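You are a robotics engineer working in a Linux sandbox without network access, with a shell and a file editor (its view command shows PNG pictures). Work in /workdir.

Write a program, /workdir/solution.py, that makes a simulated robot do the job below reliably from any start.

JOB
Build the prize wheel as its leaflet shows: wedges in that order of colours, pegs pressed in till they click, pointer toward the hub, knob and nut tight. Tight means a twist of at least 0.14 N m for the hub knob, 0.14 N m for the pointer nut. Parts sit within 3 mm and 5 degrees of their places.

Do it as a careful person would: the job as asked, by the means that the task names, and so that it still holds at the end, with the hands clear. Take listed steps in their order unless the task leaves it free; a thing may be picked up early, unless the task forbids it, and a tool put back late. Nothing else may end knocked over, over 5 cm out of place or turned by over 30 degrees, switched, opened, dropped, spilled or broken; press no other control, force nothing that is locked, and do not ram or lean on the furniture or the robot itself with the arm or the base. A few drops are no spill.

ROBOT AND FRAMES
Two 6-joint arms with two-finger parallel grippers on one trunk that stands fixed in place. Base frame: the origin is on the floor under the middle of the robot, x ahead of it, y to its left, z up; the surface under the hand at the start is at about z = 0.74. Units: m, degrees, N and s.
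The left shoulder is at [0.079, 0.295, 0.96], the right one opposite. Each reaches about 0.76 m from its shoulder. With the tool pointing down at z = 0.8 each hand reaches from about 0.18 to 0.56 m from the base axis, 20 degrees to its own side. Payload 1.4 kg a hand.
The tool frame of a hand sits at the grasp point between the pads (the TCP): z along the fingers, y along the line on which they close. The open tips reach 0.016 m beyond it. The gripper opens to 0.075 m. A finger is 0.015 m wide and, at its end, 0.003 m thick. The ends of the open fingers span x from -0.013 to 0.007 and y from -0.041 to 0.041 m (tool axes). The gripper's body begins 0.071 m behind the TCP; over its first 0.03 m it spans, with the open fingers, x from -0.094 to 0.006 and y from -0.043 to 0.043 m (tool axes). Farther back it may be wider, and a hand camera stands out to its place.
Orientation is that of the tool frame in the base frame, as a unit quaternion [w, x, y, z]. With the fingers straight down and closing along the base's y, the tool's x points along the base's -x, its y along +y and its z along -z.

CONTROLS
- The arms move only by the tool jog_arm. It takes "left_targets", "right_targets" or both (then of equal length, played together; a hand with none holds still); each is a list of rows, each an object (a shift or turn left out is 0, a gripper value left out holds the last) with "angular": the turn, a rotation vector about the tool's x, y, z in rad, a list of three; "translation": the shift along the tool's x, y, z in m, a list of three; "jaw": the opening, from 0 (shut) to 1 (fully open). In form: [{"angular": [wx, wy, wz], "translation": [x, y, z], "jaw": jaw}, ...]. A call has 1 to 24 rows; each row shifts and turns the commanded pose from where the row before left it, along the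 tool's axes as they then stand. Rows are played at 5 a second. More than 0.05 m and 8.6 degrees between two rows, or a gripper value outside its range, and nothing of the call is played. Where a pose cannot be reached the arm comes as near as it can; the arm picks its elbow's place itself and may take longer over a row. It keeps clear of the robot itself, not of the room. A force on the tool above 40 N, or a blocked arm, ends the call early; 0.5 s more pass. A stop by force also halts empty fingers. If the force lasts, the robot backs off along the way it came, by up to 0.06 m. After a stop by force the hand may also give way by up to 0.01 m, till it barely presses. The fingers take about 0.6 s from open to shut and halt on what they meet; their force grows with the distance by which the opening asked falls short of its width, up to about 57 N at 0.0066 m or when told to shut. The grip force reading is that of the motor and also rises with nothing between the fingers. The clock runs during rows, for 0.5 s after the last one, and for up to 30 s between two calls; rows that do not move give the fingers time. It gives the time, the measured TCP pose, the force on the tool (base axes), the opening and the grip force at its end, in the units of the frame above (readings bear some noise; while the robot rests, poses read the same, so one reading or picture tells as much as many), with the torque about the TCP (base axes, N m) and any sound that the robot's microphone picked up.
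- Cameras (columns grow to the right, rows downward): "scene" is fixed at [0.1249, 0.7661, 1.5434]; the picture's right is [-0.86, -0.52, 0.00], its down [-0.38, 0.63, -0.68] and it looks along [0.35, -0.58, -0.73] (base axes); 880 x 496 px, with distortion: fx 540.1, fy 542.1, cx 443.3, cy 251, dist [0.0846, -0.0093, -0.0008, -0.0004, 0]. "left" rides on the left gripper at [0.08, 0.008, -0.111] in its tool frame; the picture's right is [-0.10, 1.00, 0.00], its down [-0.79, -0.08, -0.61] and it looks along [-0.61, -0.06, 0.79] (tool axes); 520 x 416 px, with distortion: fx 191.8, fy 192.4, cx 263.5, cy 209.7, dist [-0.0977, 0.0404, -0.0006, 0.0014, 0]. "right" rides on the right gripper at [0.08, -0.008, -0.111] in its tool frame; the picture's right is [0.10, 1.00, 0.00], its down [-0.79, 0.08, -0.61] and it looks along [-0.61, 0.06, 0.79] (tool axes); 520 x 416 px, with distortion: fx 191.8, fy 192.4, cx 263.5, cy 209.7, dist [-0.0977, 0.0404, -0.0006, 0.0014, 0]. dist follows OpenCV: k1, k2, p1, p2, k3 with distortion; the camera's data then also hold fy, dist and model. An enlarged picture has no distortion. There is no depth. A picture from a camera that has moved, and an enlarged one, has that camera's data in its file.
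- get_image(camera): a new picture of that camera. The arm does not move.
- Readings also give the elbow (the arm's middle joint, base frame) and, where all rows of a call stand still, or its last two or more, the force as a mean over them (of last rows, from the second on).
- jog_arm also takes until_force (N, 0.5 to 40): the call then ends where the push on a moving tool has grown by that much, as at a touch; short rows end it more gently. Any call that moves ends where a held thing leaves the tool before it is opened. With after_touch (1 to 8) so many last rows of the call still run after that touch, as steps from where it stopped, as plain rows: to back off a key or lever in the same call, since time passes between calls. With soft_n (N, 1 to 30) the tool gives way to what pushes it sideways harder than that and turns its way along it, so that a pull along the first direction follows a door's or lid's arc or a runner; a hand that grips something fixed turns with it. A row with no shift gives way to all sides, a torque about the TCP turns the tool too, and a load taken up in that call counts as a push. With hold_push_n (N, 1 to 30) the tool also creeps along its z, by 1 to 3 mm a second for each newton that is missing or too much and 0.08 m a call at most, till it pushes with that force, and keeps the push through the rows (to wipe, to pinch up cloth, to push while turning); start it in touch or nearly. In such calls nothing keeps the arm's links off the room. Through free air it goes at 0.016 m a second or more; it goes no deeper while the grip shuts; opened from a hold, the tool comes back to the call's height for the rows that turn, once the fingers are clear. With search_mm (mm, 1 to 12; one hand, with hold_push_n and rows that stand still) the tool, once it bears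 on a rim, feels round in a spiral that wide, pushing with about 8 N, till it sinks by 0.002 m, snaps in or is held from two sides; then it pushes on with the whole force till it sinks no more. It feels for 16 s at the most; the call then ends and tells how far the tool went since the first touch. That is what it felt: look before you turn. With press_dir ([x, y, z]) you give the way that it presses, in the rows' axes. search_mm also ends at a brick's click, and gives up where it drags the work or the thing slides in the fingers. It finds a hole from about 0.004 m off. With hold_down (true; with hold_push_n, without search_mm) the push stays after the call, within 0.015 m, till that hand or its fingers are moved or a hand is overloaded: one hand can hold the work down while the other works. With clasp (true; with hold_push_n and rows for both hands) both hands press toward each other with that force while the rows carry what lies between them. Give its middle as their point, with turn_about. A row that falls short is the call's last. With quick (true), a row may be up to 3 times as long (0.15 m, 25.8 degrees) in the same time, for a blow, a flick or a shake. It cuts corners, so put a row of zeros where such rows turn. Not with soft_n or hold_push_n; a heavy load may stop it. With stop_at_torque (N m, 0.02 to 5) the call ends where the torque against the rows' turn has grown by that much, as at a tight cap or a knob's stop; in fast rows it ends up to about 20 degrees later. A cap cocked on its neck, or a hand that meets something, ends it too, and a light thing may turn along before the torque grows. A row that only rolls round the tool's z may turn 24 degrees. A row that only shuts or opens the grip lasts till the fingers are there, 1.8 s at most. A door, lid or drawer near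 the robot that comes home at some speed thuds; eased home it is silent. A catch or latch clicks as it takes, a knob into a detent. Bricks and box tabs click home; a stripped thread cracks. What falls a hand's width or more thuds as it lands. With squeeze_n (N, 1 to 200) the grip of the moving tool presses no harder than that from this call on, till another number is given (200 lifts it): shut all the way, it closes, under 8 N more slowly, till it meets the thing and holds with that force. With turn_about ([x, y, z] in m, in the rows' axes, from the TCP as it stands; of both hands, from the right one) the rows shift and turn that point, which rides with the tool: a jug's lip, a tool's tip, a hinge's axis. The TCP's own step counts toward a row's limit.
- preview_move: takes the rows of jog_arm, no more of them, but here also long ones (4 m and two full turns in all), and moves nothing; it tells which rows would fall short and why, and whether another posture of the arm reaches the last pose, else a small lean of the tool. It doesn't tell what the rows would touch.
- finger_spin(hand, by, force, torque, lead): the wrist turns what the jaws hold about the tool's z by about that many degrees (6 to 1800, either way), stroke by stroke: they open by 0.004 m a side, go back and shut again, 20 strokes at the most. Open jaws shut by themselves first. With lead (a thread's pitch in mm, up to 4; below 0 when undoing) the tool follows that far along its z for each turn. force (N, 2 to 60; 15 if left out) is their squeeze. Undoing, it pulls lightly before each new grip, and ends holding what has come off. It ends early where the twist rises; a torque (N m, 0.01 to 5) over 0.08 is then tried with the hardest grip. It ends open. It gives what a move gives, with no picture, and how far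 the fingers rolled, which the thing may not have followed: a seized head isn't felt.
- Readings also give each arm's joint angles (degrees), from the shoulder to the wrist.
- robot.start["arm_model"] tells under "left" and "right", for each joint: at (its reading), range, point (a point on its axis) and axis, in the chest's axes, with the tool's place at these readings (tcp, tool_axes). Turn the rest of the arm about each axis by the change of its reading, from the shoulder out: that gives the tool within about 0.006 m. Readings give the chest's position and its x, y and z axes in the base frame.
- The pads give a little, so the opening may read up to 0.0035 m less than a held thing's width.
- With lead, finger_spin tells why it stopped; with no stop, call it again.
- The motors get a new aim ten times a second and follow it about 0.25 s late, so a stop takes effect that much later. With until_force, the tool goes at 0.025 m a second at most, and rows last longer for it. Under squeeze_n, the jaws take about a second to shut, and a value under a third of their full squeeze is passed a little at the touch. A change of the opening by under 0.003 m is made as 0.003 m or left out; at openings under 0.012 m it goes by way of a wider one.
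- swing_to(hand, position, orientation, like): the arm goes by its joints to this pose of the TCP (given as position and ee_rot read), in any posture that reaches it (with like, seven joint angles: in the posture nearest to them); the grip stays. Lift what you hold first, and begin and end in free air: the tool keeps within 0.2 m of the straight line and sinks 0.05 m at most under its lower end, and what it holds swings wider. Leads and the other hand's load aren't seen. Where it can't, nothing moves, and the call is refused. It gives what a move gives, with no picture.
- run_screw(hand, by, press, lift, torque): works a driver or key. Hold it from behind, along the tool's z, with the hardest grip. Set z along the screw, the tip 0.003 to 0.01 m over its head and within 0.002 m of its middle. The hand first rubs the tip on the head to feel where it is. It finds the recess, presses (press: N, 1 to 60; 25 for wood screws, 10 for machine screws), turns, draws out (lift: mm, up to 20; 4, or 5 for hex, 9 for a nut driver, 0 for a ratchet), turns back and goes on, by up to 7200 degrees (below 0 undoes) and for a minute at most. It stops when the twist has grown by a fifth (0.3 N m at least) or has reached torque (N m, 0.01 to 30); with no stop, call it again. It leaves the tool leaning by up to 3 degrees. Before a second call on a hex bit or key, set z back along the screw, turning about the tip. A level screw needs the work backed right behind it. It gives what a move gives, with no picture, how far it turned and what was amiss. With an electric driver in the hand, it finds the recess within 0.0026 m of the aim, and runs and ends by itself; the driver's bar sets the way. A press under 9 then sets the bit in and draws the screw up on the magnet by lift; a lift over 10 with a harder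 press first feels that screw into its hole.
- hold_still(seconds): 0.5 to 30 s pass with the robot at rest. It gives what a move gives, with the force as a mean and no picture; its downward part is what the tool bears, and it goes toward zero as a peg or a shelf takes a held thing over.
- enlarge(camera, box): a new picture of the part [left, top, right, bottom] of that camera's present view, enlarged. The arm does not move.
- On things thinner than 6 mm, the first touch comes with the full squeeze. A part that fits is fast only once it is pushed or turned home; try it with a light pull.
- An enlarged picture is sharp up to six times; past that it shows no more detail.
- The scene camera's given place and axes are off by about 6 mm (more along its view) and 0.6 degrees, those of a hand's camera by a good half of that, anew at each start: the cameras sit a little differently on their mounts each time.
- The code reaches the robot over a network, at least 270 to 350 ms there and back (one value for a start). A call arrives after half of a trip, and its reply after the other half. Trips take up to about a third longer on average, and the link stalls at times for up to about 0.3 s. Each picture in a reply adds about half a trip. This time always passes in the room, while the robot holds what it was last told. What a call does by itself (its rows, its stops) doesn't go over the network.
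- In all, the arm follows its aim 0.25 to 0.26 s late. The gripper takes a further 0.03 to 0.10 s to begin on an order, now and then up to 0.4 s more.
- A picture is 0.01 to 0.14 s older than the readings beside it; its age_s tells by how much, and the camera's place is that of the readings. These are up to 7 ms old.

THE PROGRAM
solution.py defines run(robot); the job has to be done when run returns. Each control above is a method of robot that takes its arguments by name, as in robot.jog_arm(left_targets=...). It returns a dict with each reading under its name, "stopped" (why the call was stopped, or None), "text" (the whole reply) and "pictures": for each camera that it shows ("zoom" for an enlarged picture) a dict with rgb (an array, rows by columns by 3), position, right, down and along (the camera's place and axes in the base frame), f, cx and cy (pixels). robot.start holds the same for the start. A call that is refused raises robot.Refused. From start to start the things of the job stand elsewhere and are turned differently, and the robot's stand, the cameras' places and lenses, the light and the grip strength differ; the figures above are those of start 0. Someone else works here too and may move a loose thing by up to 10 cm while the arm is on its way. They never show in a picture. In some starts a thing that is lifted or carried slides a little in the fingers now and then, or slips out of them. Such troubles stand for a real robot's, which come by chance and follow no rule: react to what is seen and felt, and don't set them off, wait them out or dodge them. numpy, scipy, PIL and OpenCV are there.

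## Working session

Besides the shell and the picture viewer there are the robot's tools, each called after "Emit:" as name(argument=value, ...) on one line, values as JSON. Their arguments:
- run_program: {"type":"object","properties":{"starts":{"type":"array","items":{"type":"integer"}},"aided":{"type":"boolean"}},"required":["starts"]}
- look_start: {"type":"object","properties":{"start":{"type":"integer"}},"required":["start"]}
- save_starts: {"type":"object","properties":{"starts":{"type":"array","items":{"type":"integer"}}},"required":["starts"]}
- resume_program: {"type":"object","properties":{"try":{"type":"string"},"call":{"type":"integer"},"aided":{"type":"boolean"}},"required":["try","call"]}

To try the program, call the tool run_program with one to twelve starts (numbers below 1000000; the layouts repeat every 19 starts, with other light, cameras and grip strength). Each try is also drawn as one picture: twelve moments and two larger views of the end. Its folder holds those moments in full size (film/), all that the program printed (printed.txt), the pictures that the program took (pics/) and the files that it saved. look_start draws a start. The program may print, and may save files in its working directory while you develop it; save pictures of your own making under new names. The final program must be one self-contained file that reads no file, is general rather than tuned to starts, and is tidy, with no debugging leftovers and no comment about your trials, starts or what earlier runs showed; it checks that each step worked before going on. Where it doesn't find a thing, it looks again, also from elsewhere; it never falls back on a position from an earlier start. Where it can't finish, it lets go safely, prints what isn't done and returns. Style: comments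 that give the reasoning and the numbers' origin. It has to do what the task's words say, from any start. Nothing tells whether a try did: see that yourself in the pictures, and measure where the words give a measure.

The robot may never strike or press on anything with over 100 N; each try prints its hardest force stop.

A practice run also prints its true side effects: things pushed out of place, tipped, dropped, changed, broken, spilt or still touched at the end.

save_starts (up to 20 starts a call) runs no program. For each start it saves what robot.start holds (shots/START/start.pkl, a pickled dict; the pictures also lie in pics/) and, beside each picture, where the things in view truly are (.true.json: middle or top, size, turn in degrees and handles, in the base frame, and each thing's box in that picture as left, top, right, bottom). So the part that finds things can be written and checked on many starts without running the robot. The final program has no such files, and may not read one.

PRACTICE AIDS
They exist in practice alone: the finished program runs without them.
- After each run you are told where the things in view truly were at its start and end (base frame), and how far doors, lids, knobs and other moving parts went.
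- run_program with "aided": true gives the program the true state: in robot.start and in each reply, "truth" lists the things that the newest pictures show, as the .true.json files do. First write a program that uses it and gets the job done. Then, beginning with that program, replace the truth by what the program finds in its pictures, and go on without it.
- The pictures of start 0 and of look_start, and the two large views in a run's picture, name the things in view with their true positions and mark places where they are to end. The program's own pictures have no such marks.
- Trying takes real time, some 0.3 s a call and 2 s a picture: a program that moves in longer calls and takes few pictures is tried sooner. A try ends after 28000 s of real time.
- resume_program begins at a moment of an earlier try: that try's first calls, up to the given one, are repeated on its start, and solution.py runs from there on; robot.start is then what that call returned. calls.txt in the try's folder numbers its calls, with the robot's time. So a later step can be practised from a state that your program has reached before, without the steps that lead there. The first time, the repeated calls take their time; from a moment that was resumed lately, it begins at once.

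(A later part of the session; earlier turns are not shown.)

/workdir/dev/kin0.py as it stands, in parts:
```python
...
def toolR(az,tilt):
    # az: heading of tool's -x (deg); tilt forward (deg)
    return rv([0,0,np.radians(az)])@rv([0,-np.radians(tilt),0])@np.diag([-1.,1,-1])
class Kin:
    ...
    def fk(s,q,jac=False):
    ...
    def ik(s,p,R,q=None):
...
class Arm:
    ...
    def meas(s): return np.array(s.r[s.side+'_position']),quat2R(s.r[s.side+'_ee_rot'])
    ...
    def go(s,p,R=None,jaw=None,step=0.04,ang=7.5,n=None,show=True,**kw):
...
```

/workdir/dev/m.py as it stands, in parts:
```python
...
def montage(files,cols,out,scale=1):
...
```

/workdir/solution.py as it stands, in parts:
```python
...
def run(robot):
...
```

Emit:
run_program(starts=[1,2])

```text
start 1: the program ran to its end; ended at 246 s after 174 calls; force stops 0; side effects: none; picture: runs/006_start1/film.png
truly, at the start (base frame, m): wheel stand middle [0.54, -0.081, 0.79], turned -90.0 degrees; thrust bearing middle [0.303, 0.042, 0.746], turned 5.0 degrees; wheel disc middle [0.596, 0.203, 0.756], turned 154.0 degrees; prize wedge middle [0.563, -0.271, 0.746], turned 106.0 degrees; prize wedge middle [0.349, -0.373, 0.746], turned 12.0 degrees; prize wedge middle [0.439, -0.36, 0.746], turned 18.0 degrees; prize wedge middle [0.34, -0.266, 0.746], turned -167.0 degrees; prize wedge middle [0.536, -0.399, 0.746], turned -113.0 degrees; prize wedge middle [0.429, -0.255, 0.746], turned -175.0 degrees; hub collar middle [0.355, -0.189, 0.745], turned 147.0 degrees; pointer post middle [0.388, -0.066, 0.77], turned 37.0 degrees; pointer middle [0.429, 0.139, 0.745], turned -164.0 degrees; wheel peg middle [0.327, -0.04, 0.747], turned 144.0 degrees; wheel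 peg middle [0.557, 0.063, 0.747], turned 164.0 degrees; wheel peg middle [0.414, 0.249, 0.747], turned 85.0 degrees; wheel peg middle [0.4, -0.167, 0.747], turned 159.0 degrees
truly, at the end (base frame, m): wheel stand middle [0.54, -0.081, 0.79], turned -90.0 degrees; thrust bearing middle [0.303, 0.042, 0.746], turned 5.0 degrees; wheel disc middle [0.596, 0.203, 0.756], turned 154.0 degrees; prize wedge middle [0.563, -0.271, 0.746], turned 106.0 degrees; prize wedge middle [0.349, -0.373, 0.746], turned 12.0 degrees; prize wedge middle [0.439, -0.36, 0.746], turned 18.0 degrees; prize wedge middle [0.34, -0.266, 0.746], turned -167.0 degrees; prize wedge middle [0.536, -0.399, 0.746], turned -113.0 degrees; prize wedge middle [0.429, -0.255, 0.746], turned -175.0 degrees; hub collar middle [0.355, -0.189, 0.745], turned 147.0 degrees; pointer post middle [0.388, -0.066, 0.77], turned 37.0 degrees; pointer middle [0.429, 0.139, 0.745], turned -164.0 degrees; wheel peg middle [0.327, -0.04, 0.747], turned 144.0 degrees; wheel peg middle [0.557, 0.063, 0.747], turned 164.0 degrees; wheel peg middle [0.414, 0.249, 0.747], turned 85.0 degrees; wheel peg middle [0.4, -0.167, 0.747], turned 159.0 degrees

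start 2: the program ran to its end; ended at 257 s after 174 calls; force stops 0; side effects: none; picture: runs/006_start2/film.png
truly, at the start (base frame, m): wheel stand middle [0.59, 0.069, 0.79], turned -90.0 degrees; thrust bearing middle [0.48, 0.167, 0.746], turned 168.0 degrees; wheel disc middle [0.669, 0.304, 0.756], turned -95.0 degrees; prize wedge middle [0.613, -0.101, 0.746], turned 124.0 degrees; prize wedge middle [0.386, -0.237, 0.746], turned -22.0 degrees; prize wedge middle [0.532, -0.228, 0.746], turned -74.0 degrees; prize wedge middle [0.388, -0.131, 0.746], turned -75.0 degrees; prize wedge middle [0.655, -0.214, 0.746], turned 27.0 degrees; prize wedge middle [0.448, 0.038, 0.746], turned -88.0 degrees; hub collar middle [0.401, 0.096, 0.745], turned -2.0 degrees; pointer post middle [0.423, -0.058, 0.77], turned -167.0 degrees; pointer middle [0.509, 0.362, 0.745], turned -165.0 degrees; wheel peg middle [0.446, 0.553, 0.747], turned 62.0 degrees; wheel peg middle [0.497, 0.493, 0.747], turned 109.0 degrees; wheel peg middle [0.733, 0.168, 0.747], turned -63.0 degrees; wheel peg middle [0.547, 0.299, 0.747], turned 83.0 degrees
truly, at the end (base frame, m): wheel stand middle [0.59, 0.069, 0.79], turned -90.0 degrees; thrust bearing middle [0.48, 0.167, 0.746], turned 168.0 degrees; wheel disc middle [0.669, 0.304, 0.756], turned -95.0 degrees; prize wedge middle [0.613, -0.101, 0.746], turned 124.0 degrees; prize wedge middle [0.386, -0.237, 0.746], turned -22.0 degrees; prize wedge middle [0.532, -0.228, 0.746], turned -74.0 degrees; prize wedge middle [0.388, -0.131, 0.746], turned -75.0 degrees; prize wedge middle [0.655, -0.214, 0.746], turned 27.0 degrees; prize wedge middle [0.448, 0.038, 0.746], turned -88.0 degrees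; hub collar middle [0.401, 0.096, 0.745], turned -2.0 degrees; pointer post middle [0.423, -0.058, 0.77], turned -167.0 degrees; pointer middle [0.509, 0.362, 0.745], turned -165.0 degrees; wheel peg middle [0.446, 0.553, 0.747], turned 62.0 degrees; wheel peg middle [0.497, 0.493, 0.747], turned 109.0 degrees; wheel peg middle [0.733, 0.168, 0.747], turned -63.0 degrees; wheel peg middle [0.547, 0.299, 0.747], turned 83.0 degrees
```

```bash
cd /workdir; python3 -c "import matplotlib" ; cat > dev/plot.py <<'E'
import cv2,numpy as np
def plot(series,w=440,h=240,title='',xs=None,ylim=None):
    im=np.full((h,w,3),255,np.uint8);cols=[(200,0,0),(0,0,220),(0,150,0),(0,140,255),(150,0,150),(0,0,0)]
    a=np.concatenate([np.ravel(s) for s in series]);lo,hi=ylim or (a.min(),a.max());hi+=1e-9
    X=[np.arange(len(s)) for s in series] if xs is None else xs
    xl,xh=min(x.min() for x in X),max(x.max() for x in X)
    Y=lambda y:(h-10-(y-lo)/(hi-lo)*(h-30))
    cv2.line(im,(0,int(Y(0))),(w,int(Y(0))),(200,200,200))
    for k,(s,x) in enumerate(zip(series,X)):
        P=np.c_[10+(x-xl)/(xh-xl+1e-9)*(w-20),Y(np.array(s))].astype(np.int32)
        cv2.polylines(im,[P],False,cols[k%6],1,cv2.LINE_AA)
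        for p in P: cv2.circle(im,tuple(map(int,p)),1,cols[k%6],-1)
    cv2.putText(im,'%s y[%.3g,%.3g]'%(title,lo,hi),(5,14),0,0.45,(0,0,0));cv2.rectangle(im,(0,0),(w-1,h-1),(0,0,0))
    return im
E
cat > dev/t.py <<'E'
import sys;sys.path.insert(0,'dev')
from plot import *;from m import montage
import pickle
ims=[]
for j in range(6):
  for run in('runs/006_start1','runs/006_start2'):
    log=pickle.load(open(run+'/fr.pkl','rb'))
    for s in('left','right'):
        L=[l for l in log if l[0]==s]
        ims.append(plot([[l[2][j] for l in L],[l[3][j] for l in L]],title='%s %s j%d'%(run[-1],s,j),ylim=(-2,2)))
montage(ims,4,'dev/a.png')
E
python3 dev/t.py
```

```text
Traceback (most recent call last):
  File "<string>", line 1, in <module>
    import matplotlib
ModuleNotFoundError: No module named 'matplotlib'
```

View /workdir/dev/a.png

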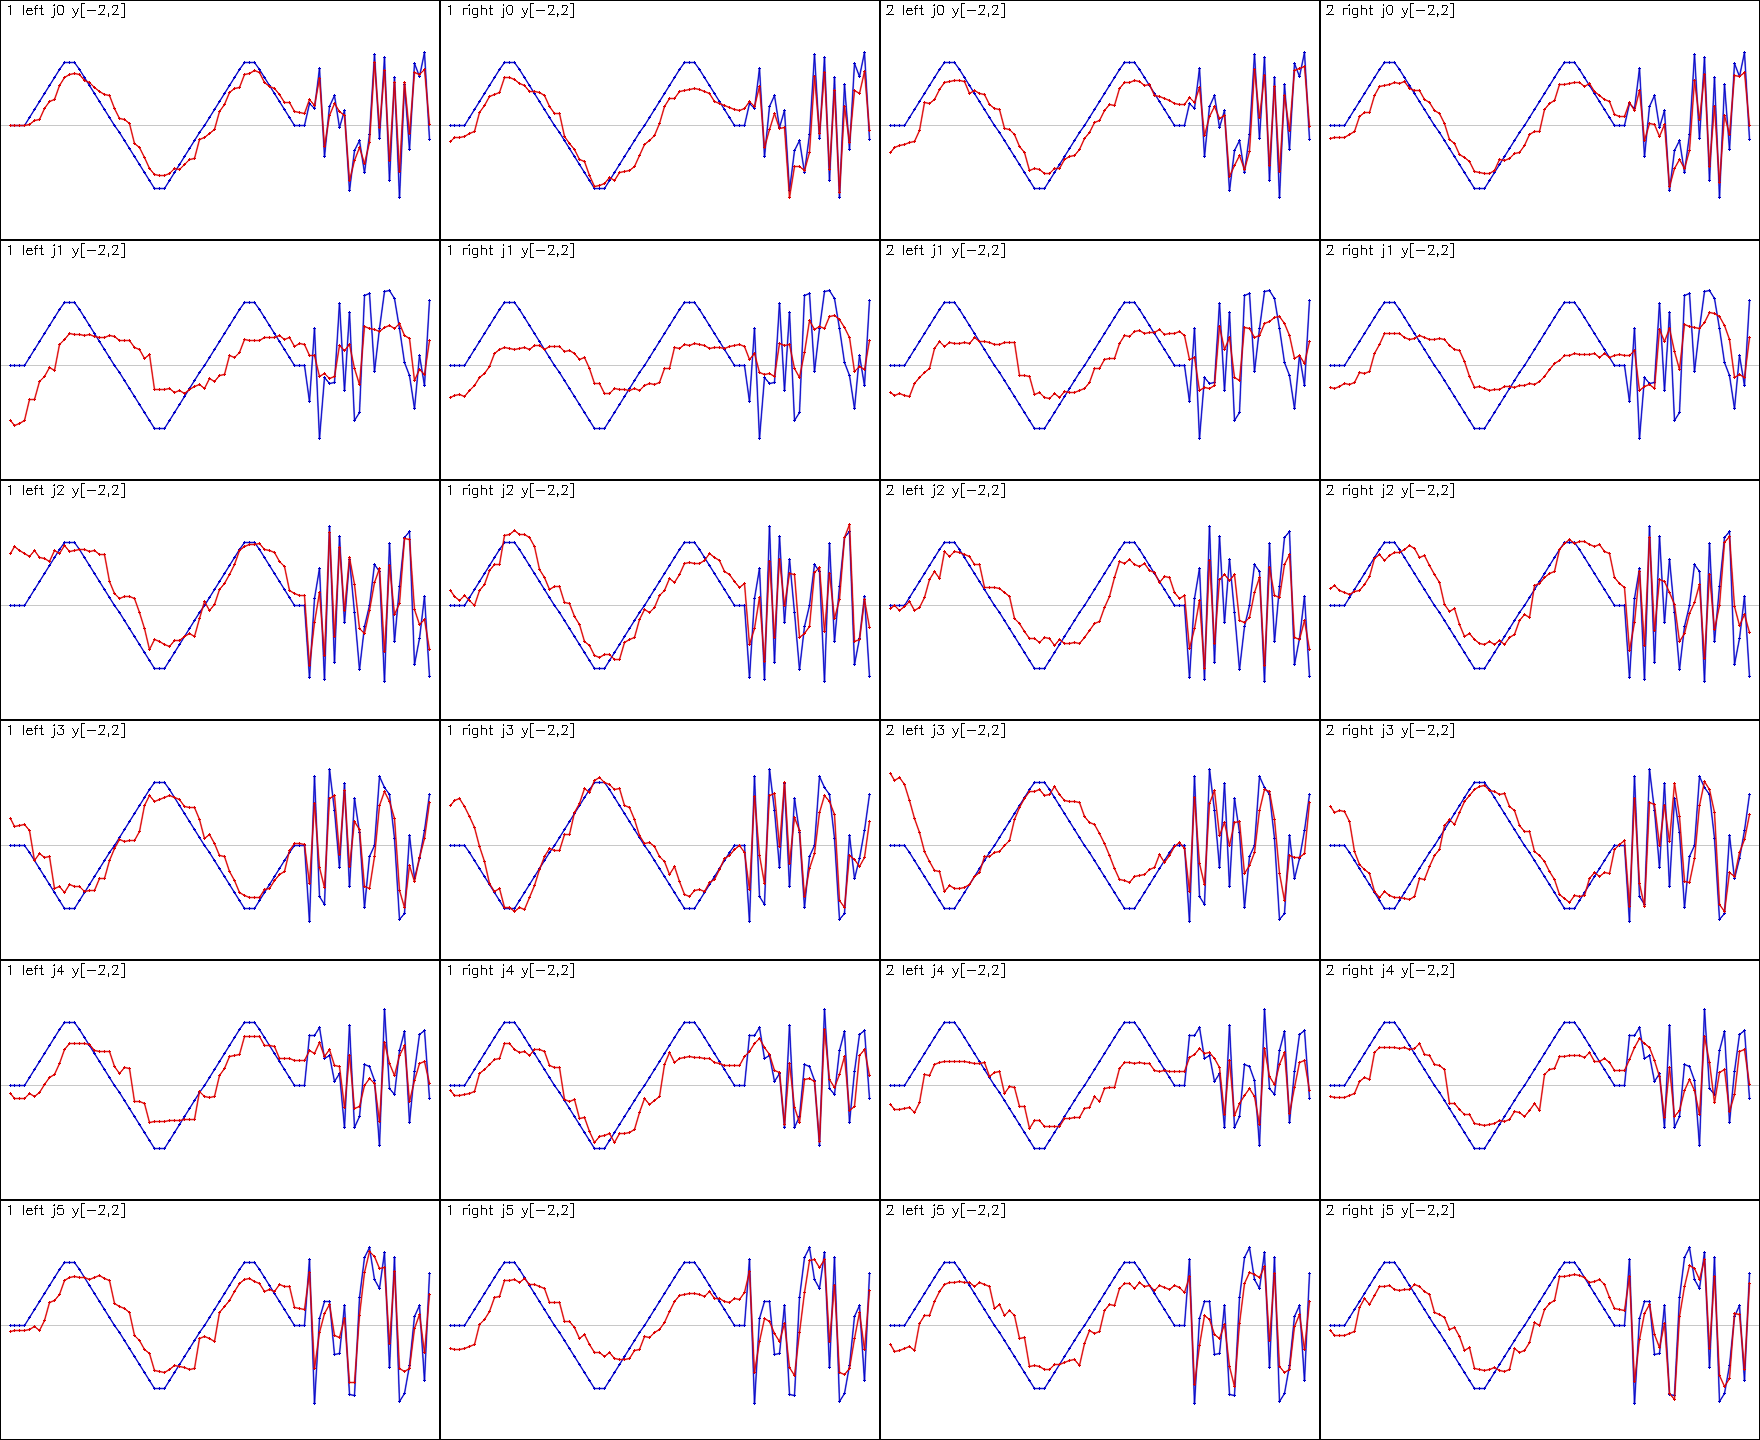

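```bash
cd /workdir; cat dev/kin0.py > solution.py; cat >> solution.py <<'E'
import pickle
np.set_printoptions(suppress=True,linewidth=200,precision=2)
def run(robot):
    for s,sg in(('left',1),('right',-1)):
        a=Arm(robot,s)
        a.go([0.25,0.42*sg,0.97],toolR(0,0),show=False)
    D=np.radians([0.3,0.8,0.45,0.35,0.5,0.4])
    for s,sg,p,R in(('left',1,[0.42,0.2,0.87],toolR(-20,10)),):
        a=Arm(robot,s);a.p=np.array([0.25,0.42*sg,0.97]);a.R=toolR(0,0);K=Kin(robot.start,s)
        a.go(p,R,show=False);p=np.array(p)
        q0=K.ik(a.p,a.R,np.radians([0,30,90,45,90,0]))
        def play(qs):
            rows=[]
            for q in qs:
                pp,RR=K.fk(q);rows+=a.rows(pp,RR,n=1);a.p,a.R=pp,RR
            a.r=robot.jog_arm(**{s+'_targets':rows})
        rng=np.random.default_rng(0)
        for name,a0,a1,n,hold in(('A',2.0,0.3,16,1),('B',2.0,0.3,23,2),('C',3.0,0.5,23,1),('D',1.5,0.6,23,1)):
            E=[];Q=[];t0=time.time()
            for i in range(14):
                pt=p+rng.uniform(-0.01,0.01,3);q=K.ik(pt,R,q0)
                play([q+D*(a0+(a1-a0)*k/(n-1))*(-1)**(k//hold) for k in range(n)]+[q])
                E.append((a.meas()[0]-pt)*1e3);Q.append(np.degrees(K.ik(*a.meas(),q0)-q))
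            print(name,'mean',np.mean(E,0),'sd',np.std(E,0),'q mean',np.mean(Q,0),'sd',np.std(Q,0),'real',(time.time()-t0)/14)
        # descents with direction feed-forward
        for name,n in(('fast',2),('slow',10)):
            E=[];Q=[]
            for i in range(14):
                pt=p+rng.uniform(-0.01,0.01,3)*(i>5);q=K.ik(pt,R,q0);qu=K.ik(pt+[0,0,0.02],R,q0);sg_=np.sign(q-qu)*(np.abs(q-qu)>0.002)
                play([qu-sg_*D*2,qu-sg_*D*2]+[qu+(q-qu)*k/n+sg_*D for k in range(n+1)])
                E.append((a.meas()[0]-pt)*1e3);Q.append(np.degrees(K.ik(*a.meas(),q0)-q))
            print(name,np.degrees(q-qu),'same',np.array(E[:6]).tolist() and np.array(E[:6]).T,'mean',np.mean(E[6:],0),'sd',np.std(E[6:],0),'q mean',np.mean(Q,0),'sd',np.std(Q,0))
        # single joint fine ramps
        for j,lever in((0,1),(1,1),(2,1),(3,1),(4,1)):
            q=q0.copy();play([q+D*(2.5-2*k/15)*(-1)**k for k in range(16)]+[q])
            p0=a.meas()[0];J=K.fk(q0,True)[2][:3,j];out=[]
            for k in range(26):
                q[j]+=np.radians(0.08)*(1 if k<16 else -2);play([q]);out.append(np.degrees((a.meas()[0]-p0)@J/(J@J)))
            print('ramp',j,np.array(out))
E
```

```text
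(no output)
```

Emit:
run_program(starts=[1])

```text
start 1: the program crashed; ended at 145 s after 32 calls; force stops 0; side effects: none; picture: runs/007_start1/film.png
truly, at the start (base frame, m): wheel stand middle [0.54, -0.081, 0.79], turned -90.0 degrees; thrust bearing middle [0.303, 0.042, 0.746], turned 5.0 degrees; wheel disc middle [0.596, 0.203, 0.756], turned 154.0 degrees; prize wedge middle [0.563, -0.271, 0.746], turned 106.0 degrees; prize wedge middle [0.349, -0.373, 0.746], turned 12.0 degrees; prize wedge middle [0.439, -0.36, 0.746], turned 18.0 degrees; prize wedge middle [0.34, -0.266, 0.746], turned -167.0 degrees; prize wedge middle [0.536, -0.399, 0.746], turned -113.0 degrees; prize wedge middle [0.429, -0.255, 0.746], turned -175.0 degrees; hub collar middle [0.355, -0.189, 0.745], turned 147.0 degrees; pointer post middle [0.388, -0.066, 0.77], turned 37.0 degrees; pointer middle [0.429, 0.139, 0.745], turned -164.0 degrees; wheel peg middle [0.327, -0.04, 0.747], turned 144.0 degrees; wheel peg middle [0.557, 0.063, 0.747], turned 164.0 degrees; wheel peg middle [0.414, 0.249, 0.747], turned 85.0 degrees; wheel peg middle [0.4, -0.167, 0.747], turned 159.0 degrees
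truly, at the end (base frame, m): wheel stand middle [0.54, -0.081, 0.79], turned -90.0 degrees; thrust bearing middle [0.303, 0.042, 0.746], turned 5.0 degrees; wheel disc middle [0.596, 0.203, 0.756], turned 154.0 degrees; prize wedge middle [0.563, -0.271, 0.746], turned 106.0 degrees; prize wedge middle [0.349, -0.373, 0.746], turned 12.0 degrees; prize wedge middle [0.439, -0.36, 0.746], turned 18.0 degrees; prize wedge middle [0.34, -0.266, 0.746], turned -167.0 degrees; prize wedge middle [0.536, -0.399, 0.746], turned -113.0 degrees; prize wedge middle [0.429, -0.255, 0.746], turned -175.0 degrees; hub collar middle [0.355, -0.189, 0.745], turned 147.0 degrees; pointer post middle [0.388, -0.066, 0.77], turned 37.0 degrees; pointer middle [0.429, 0.139, 0.745], turned -164.0 degrees; wheel peg middle [0.327, -0.04, 0.747], turned 144.0 degrees; wheel peg middle [0.557, 0.063, 0.747], turned 164.0 degrees; wheel peg middle [0.414, 0.249, 0.747], turned 85.0 degrees; wheel peg middle [0.4, -0.167, 0.747], turned 159.0 degrees
A mean [-1.38  0.08 -1.17] sd [0.46 0.47 0.7 ] q mean [ 0.    0.06  0.2   0.03 -0.09  0.04] sd [0.06 0.19 0.19 0.12 0.05 0.15] real 1.7366265569414412
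B mean [-0.52 -0.1  -1.15] sd [0.9  0.35 0.71] q mean [ 0.02  0.14  0.07 -0.03 -0.06 -0.08] sd [0.07 0.18 0.16 0.09 0.1  0.14] real 2.344598855291094
Traceback (most recent call last):
  File "solution.py", line 84, in run
    play([q+D*(a0+(a1-a0)*k/(n-1))*(-1)**(k//hold) for k in range(n)]+[q])
    ~~~~^^^^^^^^^^^^^^^^^^^^^^^^^^^^^^^^^^^^^^^^^^^^^^^^^^^^^^^^^^^^^^^^^^
  File "solution.py", line 78, in play
    a.r=robot.jog_arm(**{s+'_targets':rows})
        ~~~~~~~~~~~~~^^^^^^^^^^^^^^^^^^^^^^^
Refused: row 2 steps farther than a row can; nothing moved
```

```bash
cd /workdir; cat runs/007_start1/printed.txt
```

```text
A mean [-1.38  0.08 -1.17] sd [0.46 0.47 0.7 ] q mean [ 0.    0.06  0.2   0.03 -0.09  0.04] sd [0.06 0.19 0.19 0.12 0.05 0.15] real 1.7366265569414412
B mean [-0.52 -0.1  -1.15] sd [0.9  0.35 0.71] q mean [ 0.02  0.14  0.07 -0.03 -0.06 -0.08] sd [0.07 0.18 0.16 0.09 0.1  0.14] real 2.344598855291094
Traceback (most recent call last):
  File "solution.py", line 84, in run
    play([q+D*(a0+(a1-a0)*k/(n-1))*(-1)**(k//hold) for k in range(n)]+[q])
    ~~~~^^^^^^^^^^^^^^^^^^^^^^^^^^^^^^^^^^^^^^^^^^^^^^^^^^^^^^^^^^^^^^^^^^
  File "solution.py", line 78, in play
    a.r=robot.jog_arm(**{s+'_targets':rows})
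        ~~~~~~~~~~~~~^^^^^^^^^^^^^^^^^^^^^^^
Refused: row 2 steps farther than a row can; nothing moved
```

```bash
cd /workdir; python3 - <<'E'
s=open('solution.py').read()
s=s.replace("(('A',2.0,0.3,16,1),('B',2.0,0.3,23,2),('C',3.0,0.5,23,1),('D',1.5,0.6,23,1))","(('A',2.0,0.3,16,1),('S',2.0,0.5,7,1),('T',1.4,0.6,7,1),('D',1.5,0.6,16,1))")
s=s.replace("D*(a0+(a1","D*SG*(a0+(a1").replace("q+D*(2.5-2*k/15)","q+D*SG*(2-1.5*k/15)").replace("    D=np.radians","    SG=np.array([1,1,-1,1,1,1]);D=np.radians")
s=s.replace("        rng=np","        print(K.fk(q0,True)[2][:3]*D*1e3)\n        rng=np")
open('solution.py','w').write(s)
E
```

```text
(no output)
```

Emit:
run_program(starts=[1])

```text
start 1: the program crashed; ended at 208 s after 68 calls; force stops 0; side effects: none; picture: runs/008_start1/film.png
truly, at the start (base frame, m): wheel stand middle [0.54, -0.081, 0.79], turned -90.0 degrees; thrust bearing middle [0.303, 0.042, 0.746], turned 5.0 degrees; wheel disc middle [0.596, 0.203, 0.756], turned 154.0 degrees; prize wedge middle [0.563, -0.271, 0.746], turned 106.0 degrees; prize wedge middle [0.349, -0.373, 0.746], turned 12.0 degrees; prize wedge middle [0.439, -0.36, 0.746], turned 18.0 degrees; prize wedge middle [0.34, -0.266, 0.746], turned -167.0 degrees; prize wedge middle [0.536, -0.399, 0.746], turned -113.0 degrees; prize wedge middle [0.429, -0.255, 0.746], turned -175.0 degrees; hub collar middle [0.355, -0.189, 0.745], turned 147.0 degrees; pointer post middle [0.388, -0.066, 0.77], turned 37.0 degrees; pointer middle [0.429, 0.139, 0.745], turned -164.0 degrees; wheel peg middle [0.327, -0.04, 0.747], turned 144.0 degrees; wheel peg middle [0.557, 0.063, 0.747], turned 164.0 degrees; wheel peg middle [0.414, 0.249, 0.747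], turned 85.0 degrees; wheel peg middle [0.4, -0.167, 0.747], turned 159.0 degrees
truly, at the end (base frame, m): wheel stand middle [0.54, -0.081, 0.79], turned -90.0 degrees; thrust bearing middle [0.303, 0.042, 0.746], turned 5.0 degrees; wheel disc middle [0.596, 0.203, 0.756], turned 154.0 degrees; prize wedge middle [0.563, -0.271, 0.746], turned 106.0 degrees; prize wedge middle [0.349, -0.373, 0.746], turned 12.0 degrees; prize wedge middle [0.439, -0.36, 0.746], turned 18.0 degrees; prize wedge middle [0.34, -0.266, 0.746], turned -167.0 degrees; prize wedge middle [0.536, -0.399, 0.746], turned -113.0 degrees; prize wedge middle [0.429, -0.255, 0.746], turned -175.0 degrees; hub collar middle [0.355, -0.189, 0.745], turned 147.0 degrees; pointer post middle [0.388, -0.066, 0.77], turned 37.0 degrees; pointer middle [0.429, 0.139, 0.745], turned -164.0 degrees; wheel peg middle [0.327, -0.04, 0.747], turned 144.0 degrees; wheel peg middle [0.557, 0.063, 0.747], turned 164.0 degrees; wheel peg middle [0.414, 0.249, 0.747], turned 85.0 degrees; wheel peg middle [0.4, -0.167, 0.747], turned 159.0 degrees
[[-0.52 -1.21 -2.47 -1.44  0.39 -0.1 ]
 [-1.88  0.34  0.69  0.4   1.4  -0.29]
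 [-0.   -4.94 -1.86  0.01  0.01  0.  ]]
A mean [-1.15  0.23 -0.8 ] sd [0.64 0.54 0.5 ] q mean [ 0.01 -0.01  0.21 -0.01  0.02  0.1 ] sd [0.08 0.11 0.18 0.15 0.07 0.13] real 1.6430469240461076
S mean [-1.75 -0.1  -1.23] sd [0.62 0.51 0.88] q mean [ 0.1   0.    0.3  -0.02  0.05  0.12] sd [0.08 0.16 0.17 0.15 0.09 0.15] real 1.0670744010380335
T mean [-1.94  0.19 -0.86] sd [0.62 0.82 1.46] q mean [ 0.07 -0.08  0.33  0.05  0.05  0.03] sd [0.12 0.32 0.24 0.16 0.1  0.19] real 0.9670699834823608
D mean [-1.81 -0.37 -1.46] sd [0.69 0.39 0.95] q mean [ 0.11 -0.02  0.39 -0.13 -0.02  0.09] sd [0.09 0.21 0.15 0.06 0.1  0.14] real 1.652395248413086
Traceback (most recent call last):
  File "solution.py", line 93, in run
    play([qu-sg_*D*2,qu-sg_*D*2]+[qu+(q-qu)*k/n+sg_*D for k in range(n+1)])
    ~~~~^^^^^^^^^^^^^^^^^^^^^^^^^^^^^^^^^^^^^^^^^^^^^^^^^^^^^^^^^^^^^^^^^^^
  File "solution.py", line 78, in play
    a.r=robot.jog_arm(**{s+'_targets':rows})
        ~~~~~~~~~~~~~^^^^^^^^^^^^^^^^^^^^^^^
Refused: row 1 steps farther than a row can; nothing moved
```

```bash
cd /workdir; cat runs/008_start1/printed.txt
```

```text
[[-0.52 -1.21 -2.47 -1.44  0.39 -0.1 ]
 [-1.88  0.34  0.69  0.4   1.4  -0.29]
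 [-0.   -4.94 -1.86  0.01  0.01  0.  ]]
A mean [-1.15  0.23 -0.8 ] sd [0.64 0.54 0.5 ] q mean [ 0.01 -0.01  0.21 -0.01  0.02  0.1 ] sd [0.08 0.11 0.18 0.15 0.07 0.13] real 1.6430469240461076
S mean [-1.75 -0.1  -1.23] sd [0.62 0.51 0.88] q mean [ 0.1   0.    0.3  -0.02  0.05  0.12] sd [0.08 0.16 0.17 0.15 0.09 0.15] real 1.0670744010380335
T mean [-1.94  0.19 -0.86] sd [0.62 0.82 1.46] q mean [ 0.07 -0.08  0.33  0.05  0.05  0.03] sd [0.12 0.32 0.24 0.16 0.1  0.19] real 0.9670699834823608
D mean [-1.81 -0.37 -1.46] sd [0.69 0.39 0.95] q mean [ 0.11 -0.02  0.39 -0.13 -0.02  0.09] sd [0.09 0.21 0.15 0.06 0.1  0.14] real 1.652395248413086
Traceback (most recent call last):
  File "solution.py", line 93, in run
    play([qu-sg_*D*2,qu-sg_*D*2]+[qu+(q-qu)*k/n+sg_*D for k in range(n+1)])
    ~~~~^^^^^^^^^^^^^^^^^^^^^^^^^^^^^^^^^^^^^^^^^^^^^^^^^^^^^^^^^^^^^^^^^^^
  File "solution.py", line 78, in play
    a.r=robot.jog_arm(**{s+'_targets':rows})
        ~~~~~~~~~~~~~^^^^^^^^^^^^^^^^^^^^^^^
Refused: row 1 steps farther than a row can; nothing moved
```

```bash
cd /workdir; python3 - <<'E'
s=open('solution.py').read()
s=s.replace("(('A',2.0,0.3,16,1),('S',2.0,0.5,7,1),('T',1.4,0.6,7,1),('D',1.5,0.6,16,1))","()")
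s=s.replace("a.rows(pp,RR,n=1)","a.rows(pp,RR,step=0.048,ang=8.4)")
open('solution.py','w').write(s)
E
```

```text
(no output)
```

Emit:
run_program(starts=[1])

```text
start 1: the program ran to its end; ended at 236 s after 166 calls; force stops 0; side effects: none; picture: runs/009_start1/film.png
truly, at the start (base frame, m): wheel stand middle [0.54, -0.081, 0.79], turned -90.0 degrees; thrust bearing middle [0.303, 0.042, 0.746], turned 5.0 degrees; wheel disc middle [0.596, 0.203, 0.756], turned 154.0 degrees; prize wedge middle [0.563, -0.271, 0.746], turned 106.0 degrees; prize wedge middle [0.349, -0.373, 0.746], turned 12.0 degrees; prize wedge middle [0.439, -0.36, 0.746], turned 18.0 degrees; prize wedge middle [0.34, -0.266, 0.746], turned -167.0 degrees; prize wedge middle [0.536, -0.399, 0.746], turned -113.0 degrees; prize wedge middle [0.429, -0.255, 0.746], turned -175.0 degrees; hub collar middle [0.355, -0.189, 0.745], turned 147.0 degrees; pointer post middle [0.388, -0.066, 0.77], turned 37.0 degrees; pointer middle [0.429, 0.139, 0.745], turned -164.0 degrees; wheel peg middle [0.327, -0.04, 0.747], turned 144.0 degrees; wheel peg middle [0.557, 0.063, 0.747], turned 164.0 degrees; wheel peg middle [0.414, 0.249, 0.747], turned 85.0 degrees; wheel peg middle [0.4, -0.167, 0.747], turned 159.0 degrees
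truly, at the end (base frame, m): wheel stand middle [0.54, -0.081, 0.79], turned -90.0 degrees; thrust bearing middle [0.303, 0.042, 0.746], turned 5.0 degrees; wheel disc middle [0.596, 0.203, 0.756], turned 154.0 degrees; prize wedge middle [0.563, -0.271, 0.746], turned 106.0 degrees; prize wedge middle [0.349, -0.373, 0.746], turned 12.0 degrees; prize wedge middle [0.439, -0.36, 0.746], turned 18.0 degrees; prize wedge middle [0.34, -0.266, 0.746], turned -167.0 degrees; prize wedge middle [0.536, -0.399, 0.746], turned -113.0 degrees; prize wedge middle [0.429, -0.255, 0.746], turned -175.0 degrees; hub collar middle [0.355, -0.189, 0.745], turned 147.0 degrees; pointer post middle [0.388, -0.066, 0.77], turned 37.0 degrees; pointer middle [0.429, 0.139, 0.745], turned -164.0 degrees; wheel peg middle [0.327, -0.04, 0.747], turned 144.0 degrees; wheel peg middle [0.557, 0.063, 0.747], turned 164.0 degrees; wheel peg middle [0.414, 0.249, 0.747], turned 85.0 degrees; wheel peg middle [0.4, -0.167, 0.747], turned 159.0 degrees
[[-0.52 -1.21 -2.47 -1.44  0.39 -0.1 ]
 [-1.88  0.34  0.69  0.4   1.4  -0.29]
 [-0.   -4.94 -1.86  0.01  0.01  0.  ]]
fast [ 0.    1.36  2.78 -4.13  0.    0.  ] same [[-1.9 -1.4 -1.8 -0.3 -1.1 -0.4]
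 [ 0.6  0.7  0.4  0.2  0.1 -0.2]
 [-1.8 -1.8 -1.6 -2.4 -2.9 -2.6]] mean [-1.31 -0.16 -2.27] sd [0.58 1.09 0.71] q mean [-0.01  0.29  0.1   0.04 -0.14 -0.01] sd [0.13 0.15 0.28 0.33 0.08 0.23]
slow [ 0.    1.19  2.98 -4.17  0.    0.  ] same [[-0.4 -0.4 -0.1  0.3 -0.2  0. ]
 [ 0.  -0.1 -0.7 -0.6 -0.2 -0.3]
 [-1.9 -0.4 -2.2 -1.5 -1.8 -1.1]] mean [ 0.36 -0.43 -2.66] sd [0.42 1.08 0.62] q mean [ 0.02  0.44 -0.14 -0.03 -0.06  0.02] sd [0.13 0.15 0.11 0.16 0.09 0.23]
ramp 0 [-0.01  0.08  0.1   0.16  0.16  0.27  0.28  0.34  0.41  0.4   0.41  0.6   0.61  0.67  0.97  0.97  0.95  0.91  0.76  0.68  0.66  0.6   0.41  0.28  0.02 -0.13]
ramp 1 [0.01 0.02 0.02 0.03 0.04 0.05 0.08 0.08 0.08 0.1  0.1  0.1  0.52 0.52 0.54 0.56 0.58 0.54 0.5  0.52 0.52 0.58 0.59 0.58 0.53 0.39]
ramp 2 [-0.04 -0.02 -0.02 -0.    0.01  0.01  0.44  0.44  0.44  0.44  0.54  0.57  0.71  0.71  0.71  0.7   0.71  0.69  0.68  0.45  0.48  0.31  0.28  0.26 -0.28 -0.25]
ramp 3 [ 0.   -0.01 -0.01 -0.01  0.01  0.61  0.6   0.59  0.58  0.59  0.59  0.61  0.97  0.97  0.96  0.96  0.96  0.94  0.85  0.85  0.84  0.82  0.82  0.3   0.31  0.31]
ramp 4 [ 0.09  0.02  0.02  0.2   0.2   0.2   0.14  0.14  0.29  0.29  0.3   0.34  0.35  0.35  0.69  0.87  0.99  0.85  0.85  0.67  0.84  0.67  0.41  0.45  0.56 -0.32]
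```

```bash
cd /workdir
cat dev/kin0.py > solution.py; cat >> solution.py <<'E'
np.set_printoptions(suppress=True,linewidth=200,precision=4)
def run(robot):
    L=Arm(robot,'left');a=Arm(robot,'right')
    L.go([0.25,0.42,0.97],toolR(0,0),show=False)
    R=toolR(25,35)
    a.go([0.50,-0.07,0.90],R);a.go([0.54,-0.047,0.88]);a.go([0.542,-0.047,0.815])
    robot.get_image(camera='right')
    a.go(a.p,jaw=0.0,n=4)
    robot.get_image(camera='right')
    for i in range(5): a.go(a.p+[-0.012,0,0],n=3)
    robot.get_image(camera='right')
    a.go(a.p+[0.012,0,0],n=3)
    for i in range(5): a.go(a.p+[0,0,0.01],n=3)
    print(robot.hold_still(seconds=1)['right_mean force'])
    robot.get_image(camera='scene')
    a.go(a.p+[-0.015,0.03,0],n=5)
    for i in range(5): a.go(a.p+[0,0,-0.01],n=3)
    a.go(a.p,jaw=1.0,n=4)
    a.go(a.p+[0,0,0.09])
    a.go([0.45,-0.45,0.85],toolR(-20,0),jaw=0)
    a.go([0.40,-0.425,0.85]);a.go([0.40,-0.425,0.76])
    L.go([0.42,0.38,0.85],toolR(10,0),jaw=0);L.go([0.42,0.38,0.765])
    for i in range(8): L.go(L.p+[0,0,-0.005],n=2)
    L.go([0.42,0.38,0.80]);L.go([0.46,0.38,0.80],toolR(10,35));L.go([0.46,0.38,0.765])
    for i in range(9): L.go(L.p+[0,0,-0.006],n=2)
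    L.go(L.p+[0,0,0.1]);a.go(a.p+[0,0,0.1])
E
```

```text
(no output)
```

Emit:
run_program(starts=[1])

```text
start 1: the program ran to its end; ended at 78 s after 56 calls; force stops 1, the hardest at 42 N; side effects: none; picture: runs/010_start1/film.png
truly, at the start (base frame, m): wheel stand middle [0.54, -0.081, 0.79], turned -90.0 degrees; thrust bearing middle [0.303, 0.042, 0.746], turned 5.0 degrees; wheel disc middle [0.596, 0.203, 0.756], turned 154.0 degrees; prize wedge middle [0.563, -0.271, 0.746], turned 106.0 degrees; prize wedge middle [0.349, -0.373, 0.746], turned 12.0 degrees; prize wedge middle [0.439, -0.36, 0.746], turned 18.0 degrees; prize wedge middle [0.34, -0.266, 0.746], turned -167.0 degrees; prize wedge middle [0.536, -0.399, 0.746], turned -113.0 degrees; prize wedge middle [0.429, -0.255, 0.746], turned -175.0 degrees; hub collar middle [0.355, -0.189, 0.745], turned 147.0 degrees; pointer post middle [0.388, -0.066, 0.77], turned 37.0 degrees; pointer middle [0.429, 0.139, 0.745], turned -164.0 degrees; wheel peg middle [0.327, -0.04, 0.747], turned 144.0 degrees; wheel peg middle [0.557, 0.063, 0.747], turned 164.0 degrees; wheel peg middle [0.414, 0.249, 0.747], turned 85.0 degrees; wheel peg middle [0.4, -0.167, 0.747], turned 159.0 degrees
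truly, at the end (base frame, m): wheel stand middle [0.467, -0.059, 0.79], turned -79.0 degrees; thrust bearing middle [0.303, 0.042, 0.746], turned 5.0 degrees; wheel disc middle [0.596, 0.203, 0.756], turned 154.0 degrees; prize wedge middle [0.563, -0.271, 0.746], turned 106.0 degrees; prize wedge middle [0.349, -0.373, 0.746], turned 12.0 degrees; prize wedge middle [0.439, -0.36, 0.746], turned 18.0 degrees; prize wedge middle [0.34, -0.266, 0.746], turned -167.0 degrees; prize wedge middle [0.536, -0.399, 0.746], turned -113.0 degrees; prize wedge middle [0.429, -0.255, 0.746], turned -175.0 degrees; hub collar middle [0.355, -0.189, 0.745], turned 147.0 degrees; pointer post middle [0.387, -0.065, 0.77], turned 37.0 degrees; pointer middle [0.429, 0.139, 0.745], turned -164.0 degrees; wheel peg middle [0.327, -0.04, 0.747], turned 144.0 degrees; wheel peg middle [0.557, 0.063, 0.747], turned 164.0 degrees; wheel peg middle [0.414, 0.249, 0.747], turned 85.0 degrees; wheel peg middle [0.4, -0.167, 0.747], turned 159.0 degrees
9.4, -1.5] None []
go 0.4s t=64.3 p [0.4628 0.3832 0.771 ] err mm [2.8 3.2 6. ] deg [ 0.5 -0.6  0.1] F [0.3, 0.6, 1.9] M [0.01, 0.11, -0.01] gap 0.0 39.5 q [-11.7, 29.5, 0.0, 125.9, -11.2, 89.4, -1.5] None []
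go 1.0s t=65.5 p [0.4627 0.3832 0.7648] err mm [2.7 3.2 5.8] deg [ 0.5 -0.6  0.1] F [-0.5, 0.0, 2.4] M [-0.03, 0.07, -0.02] gap 0.0 39.3 q [-11.7, 30.7, 0.0, 126.0, -12.4, 89.4, -1.5] None []
go 0.5s t=66.7 p [0.4623 0.3831 0.76  ] err mm [2.3 3.1 7. ] deg [ 0.5 -0.5  0.1] F [-1.1, -0.3, 3.9] M [-0.04, 0.1, -0.03] gap 0.0 39.5 q [-11.7, 31.5, 0.0, 126.2, -13.3, 89.4, -1.5] None []
go 0.5s t=67.9 p [0.4623 0.383  0.7597] err mm [ 2.3  3.  12.7] deg [ 0.5 -0.6  0.3] F [-4.0, 0.4, 11.5] M [-0.05, 0.1, -0.05] gap 0.0 39.6 q [-11.8, 31.6, 0.0, 126.2, -13.5, 89.4, -1.5] None []
go 0.6s t=69.1 p [0.4622 0.3832 0.759 ] err mm [ 2.2  3.2 18. ] deg [ 0.5 -0.6  0.3] F [-7.4, -0.5, 16.0] M [-0.06, 0.26, -0.02] gap 0.0 39.7 q [-11.8, 31.7, 0.0, 126.2, -13.7, 89.4, -1.5] None []
go 0.6s t=70.3 p [0.4624 0.3834 0.7583] err mm [ 2.4  3.4 23.3] deg [ 0.5 -0.6  0.3] F [-10.2, -1.6, 21.1] M [-0.1, 0.33, -0.06] gap 0.0 39.0 q [-11.8, 31.9, 0.0, 126.3, -13.8, 89.4, -1.5] None []
go 1.1s t=71.6 p [0.4624 0.3833 0.7578] err mm [ 2.4  3.3 28.8] deg [ 0.5 -0.6  0.3] F [-13.3, -1.2, 27.6] M [-0.07, 0.36, -0.08] gap 0.0 39.5 q [-11.7, 32.0, 0.0, 126.3, -14.0, 89.4, -1.5] None []
go 0.5s t=72.8 p [0.4623 0.383  0.757 ] err mm [ 2.3  3.  34. ] deg [ 0.5 -0.6  0.3] F [-18.3, -2.2, 33.1] M [-0.09, 0.32, -0.04] gap 0.0 39.4 q [-11.7, 32.1, 0.0, 126.3, -14.1, 89.5, -1.5] None []
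go 0.6s t=74.1 p [0.4604 0.3837 0.7602] err mm [ 0.4  3.7 43.2] deg [ 0.6 -0.1  0.3] F [-1.5, -0.6, 3.8] M [0.02, 0.1, 0.04] gap 0.0 0.1 q [-11.8, 31.4, 0.0, 126.2, -12.8, 89.6, -1.6] stopped in row 2 (left hand): the force on the tool passed its limit at 42 N (the readings are from after the stop); the commanded pose is now the measured one []
go 0.4s t=75.3 p [0.4606 0.3838 0.7597] err mm [ 0.6  3.8 48.7] deg [ 0.6 -0.3  0.3] F [-4.4, -0.6, 10.1] M [-0.04, 0.19, 0.0] gap 0.0 0.1 q [-11.8, 31.5, 0.0, 126.2, -13.0, 89.6, -1.6] None []
go 0.5s t=76.7 p [0.4582 0.383  0.8416] err mm [-1.8  3.  30.6] deg [0.3 0.5 0.2] F [-0.1, -0.3, -1.6] M [0.04, -0.08, 0.0] gap 0.0 0.1 q [-11.8, 18.0, 0.0, 121.4, 6.0, 89.6, -1.5] None []
go 0.8s t=78.1 p [ 0.3966 -0.4246  0.8567] err mm [-3.4  0.4 -3.3] deg [0.6 0.6 0.1] F [-1.3, -0.1, -2.1] M [0.0, -0.06, 0.0] gap 0.0 38.7 q [-20.4, 34.0, 0.0, 88.9, 57.9, 89.7, -0.5] None []
```

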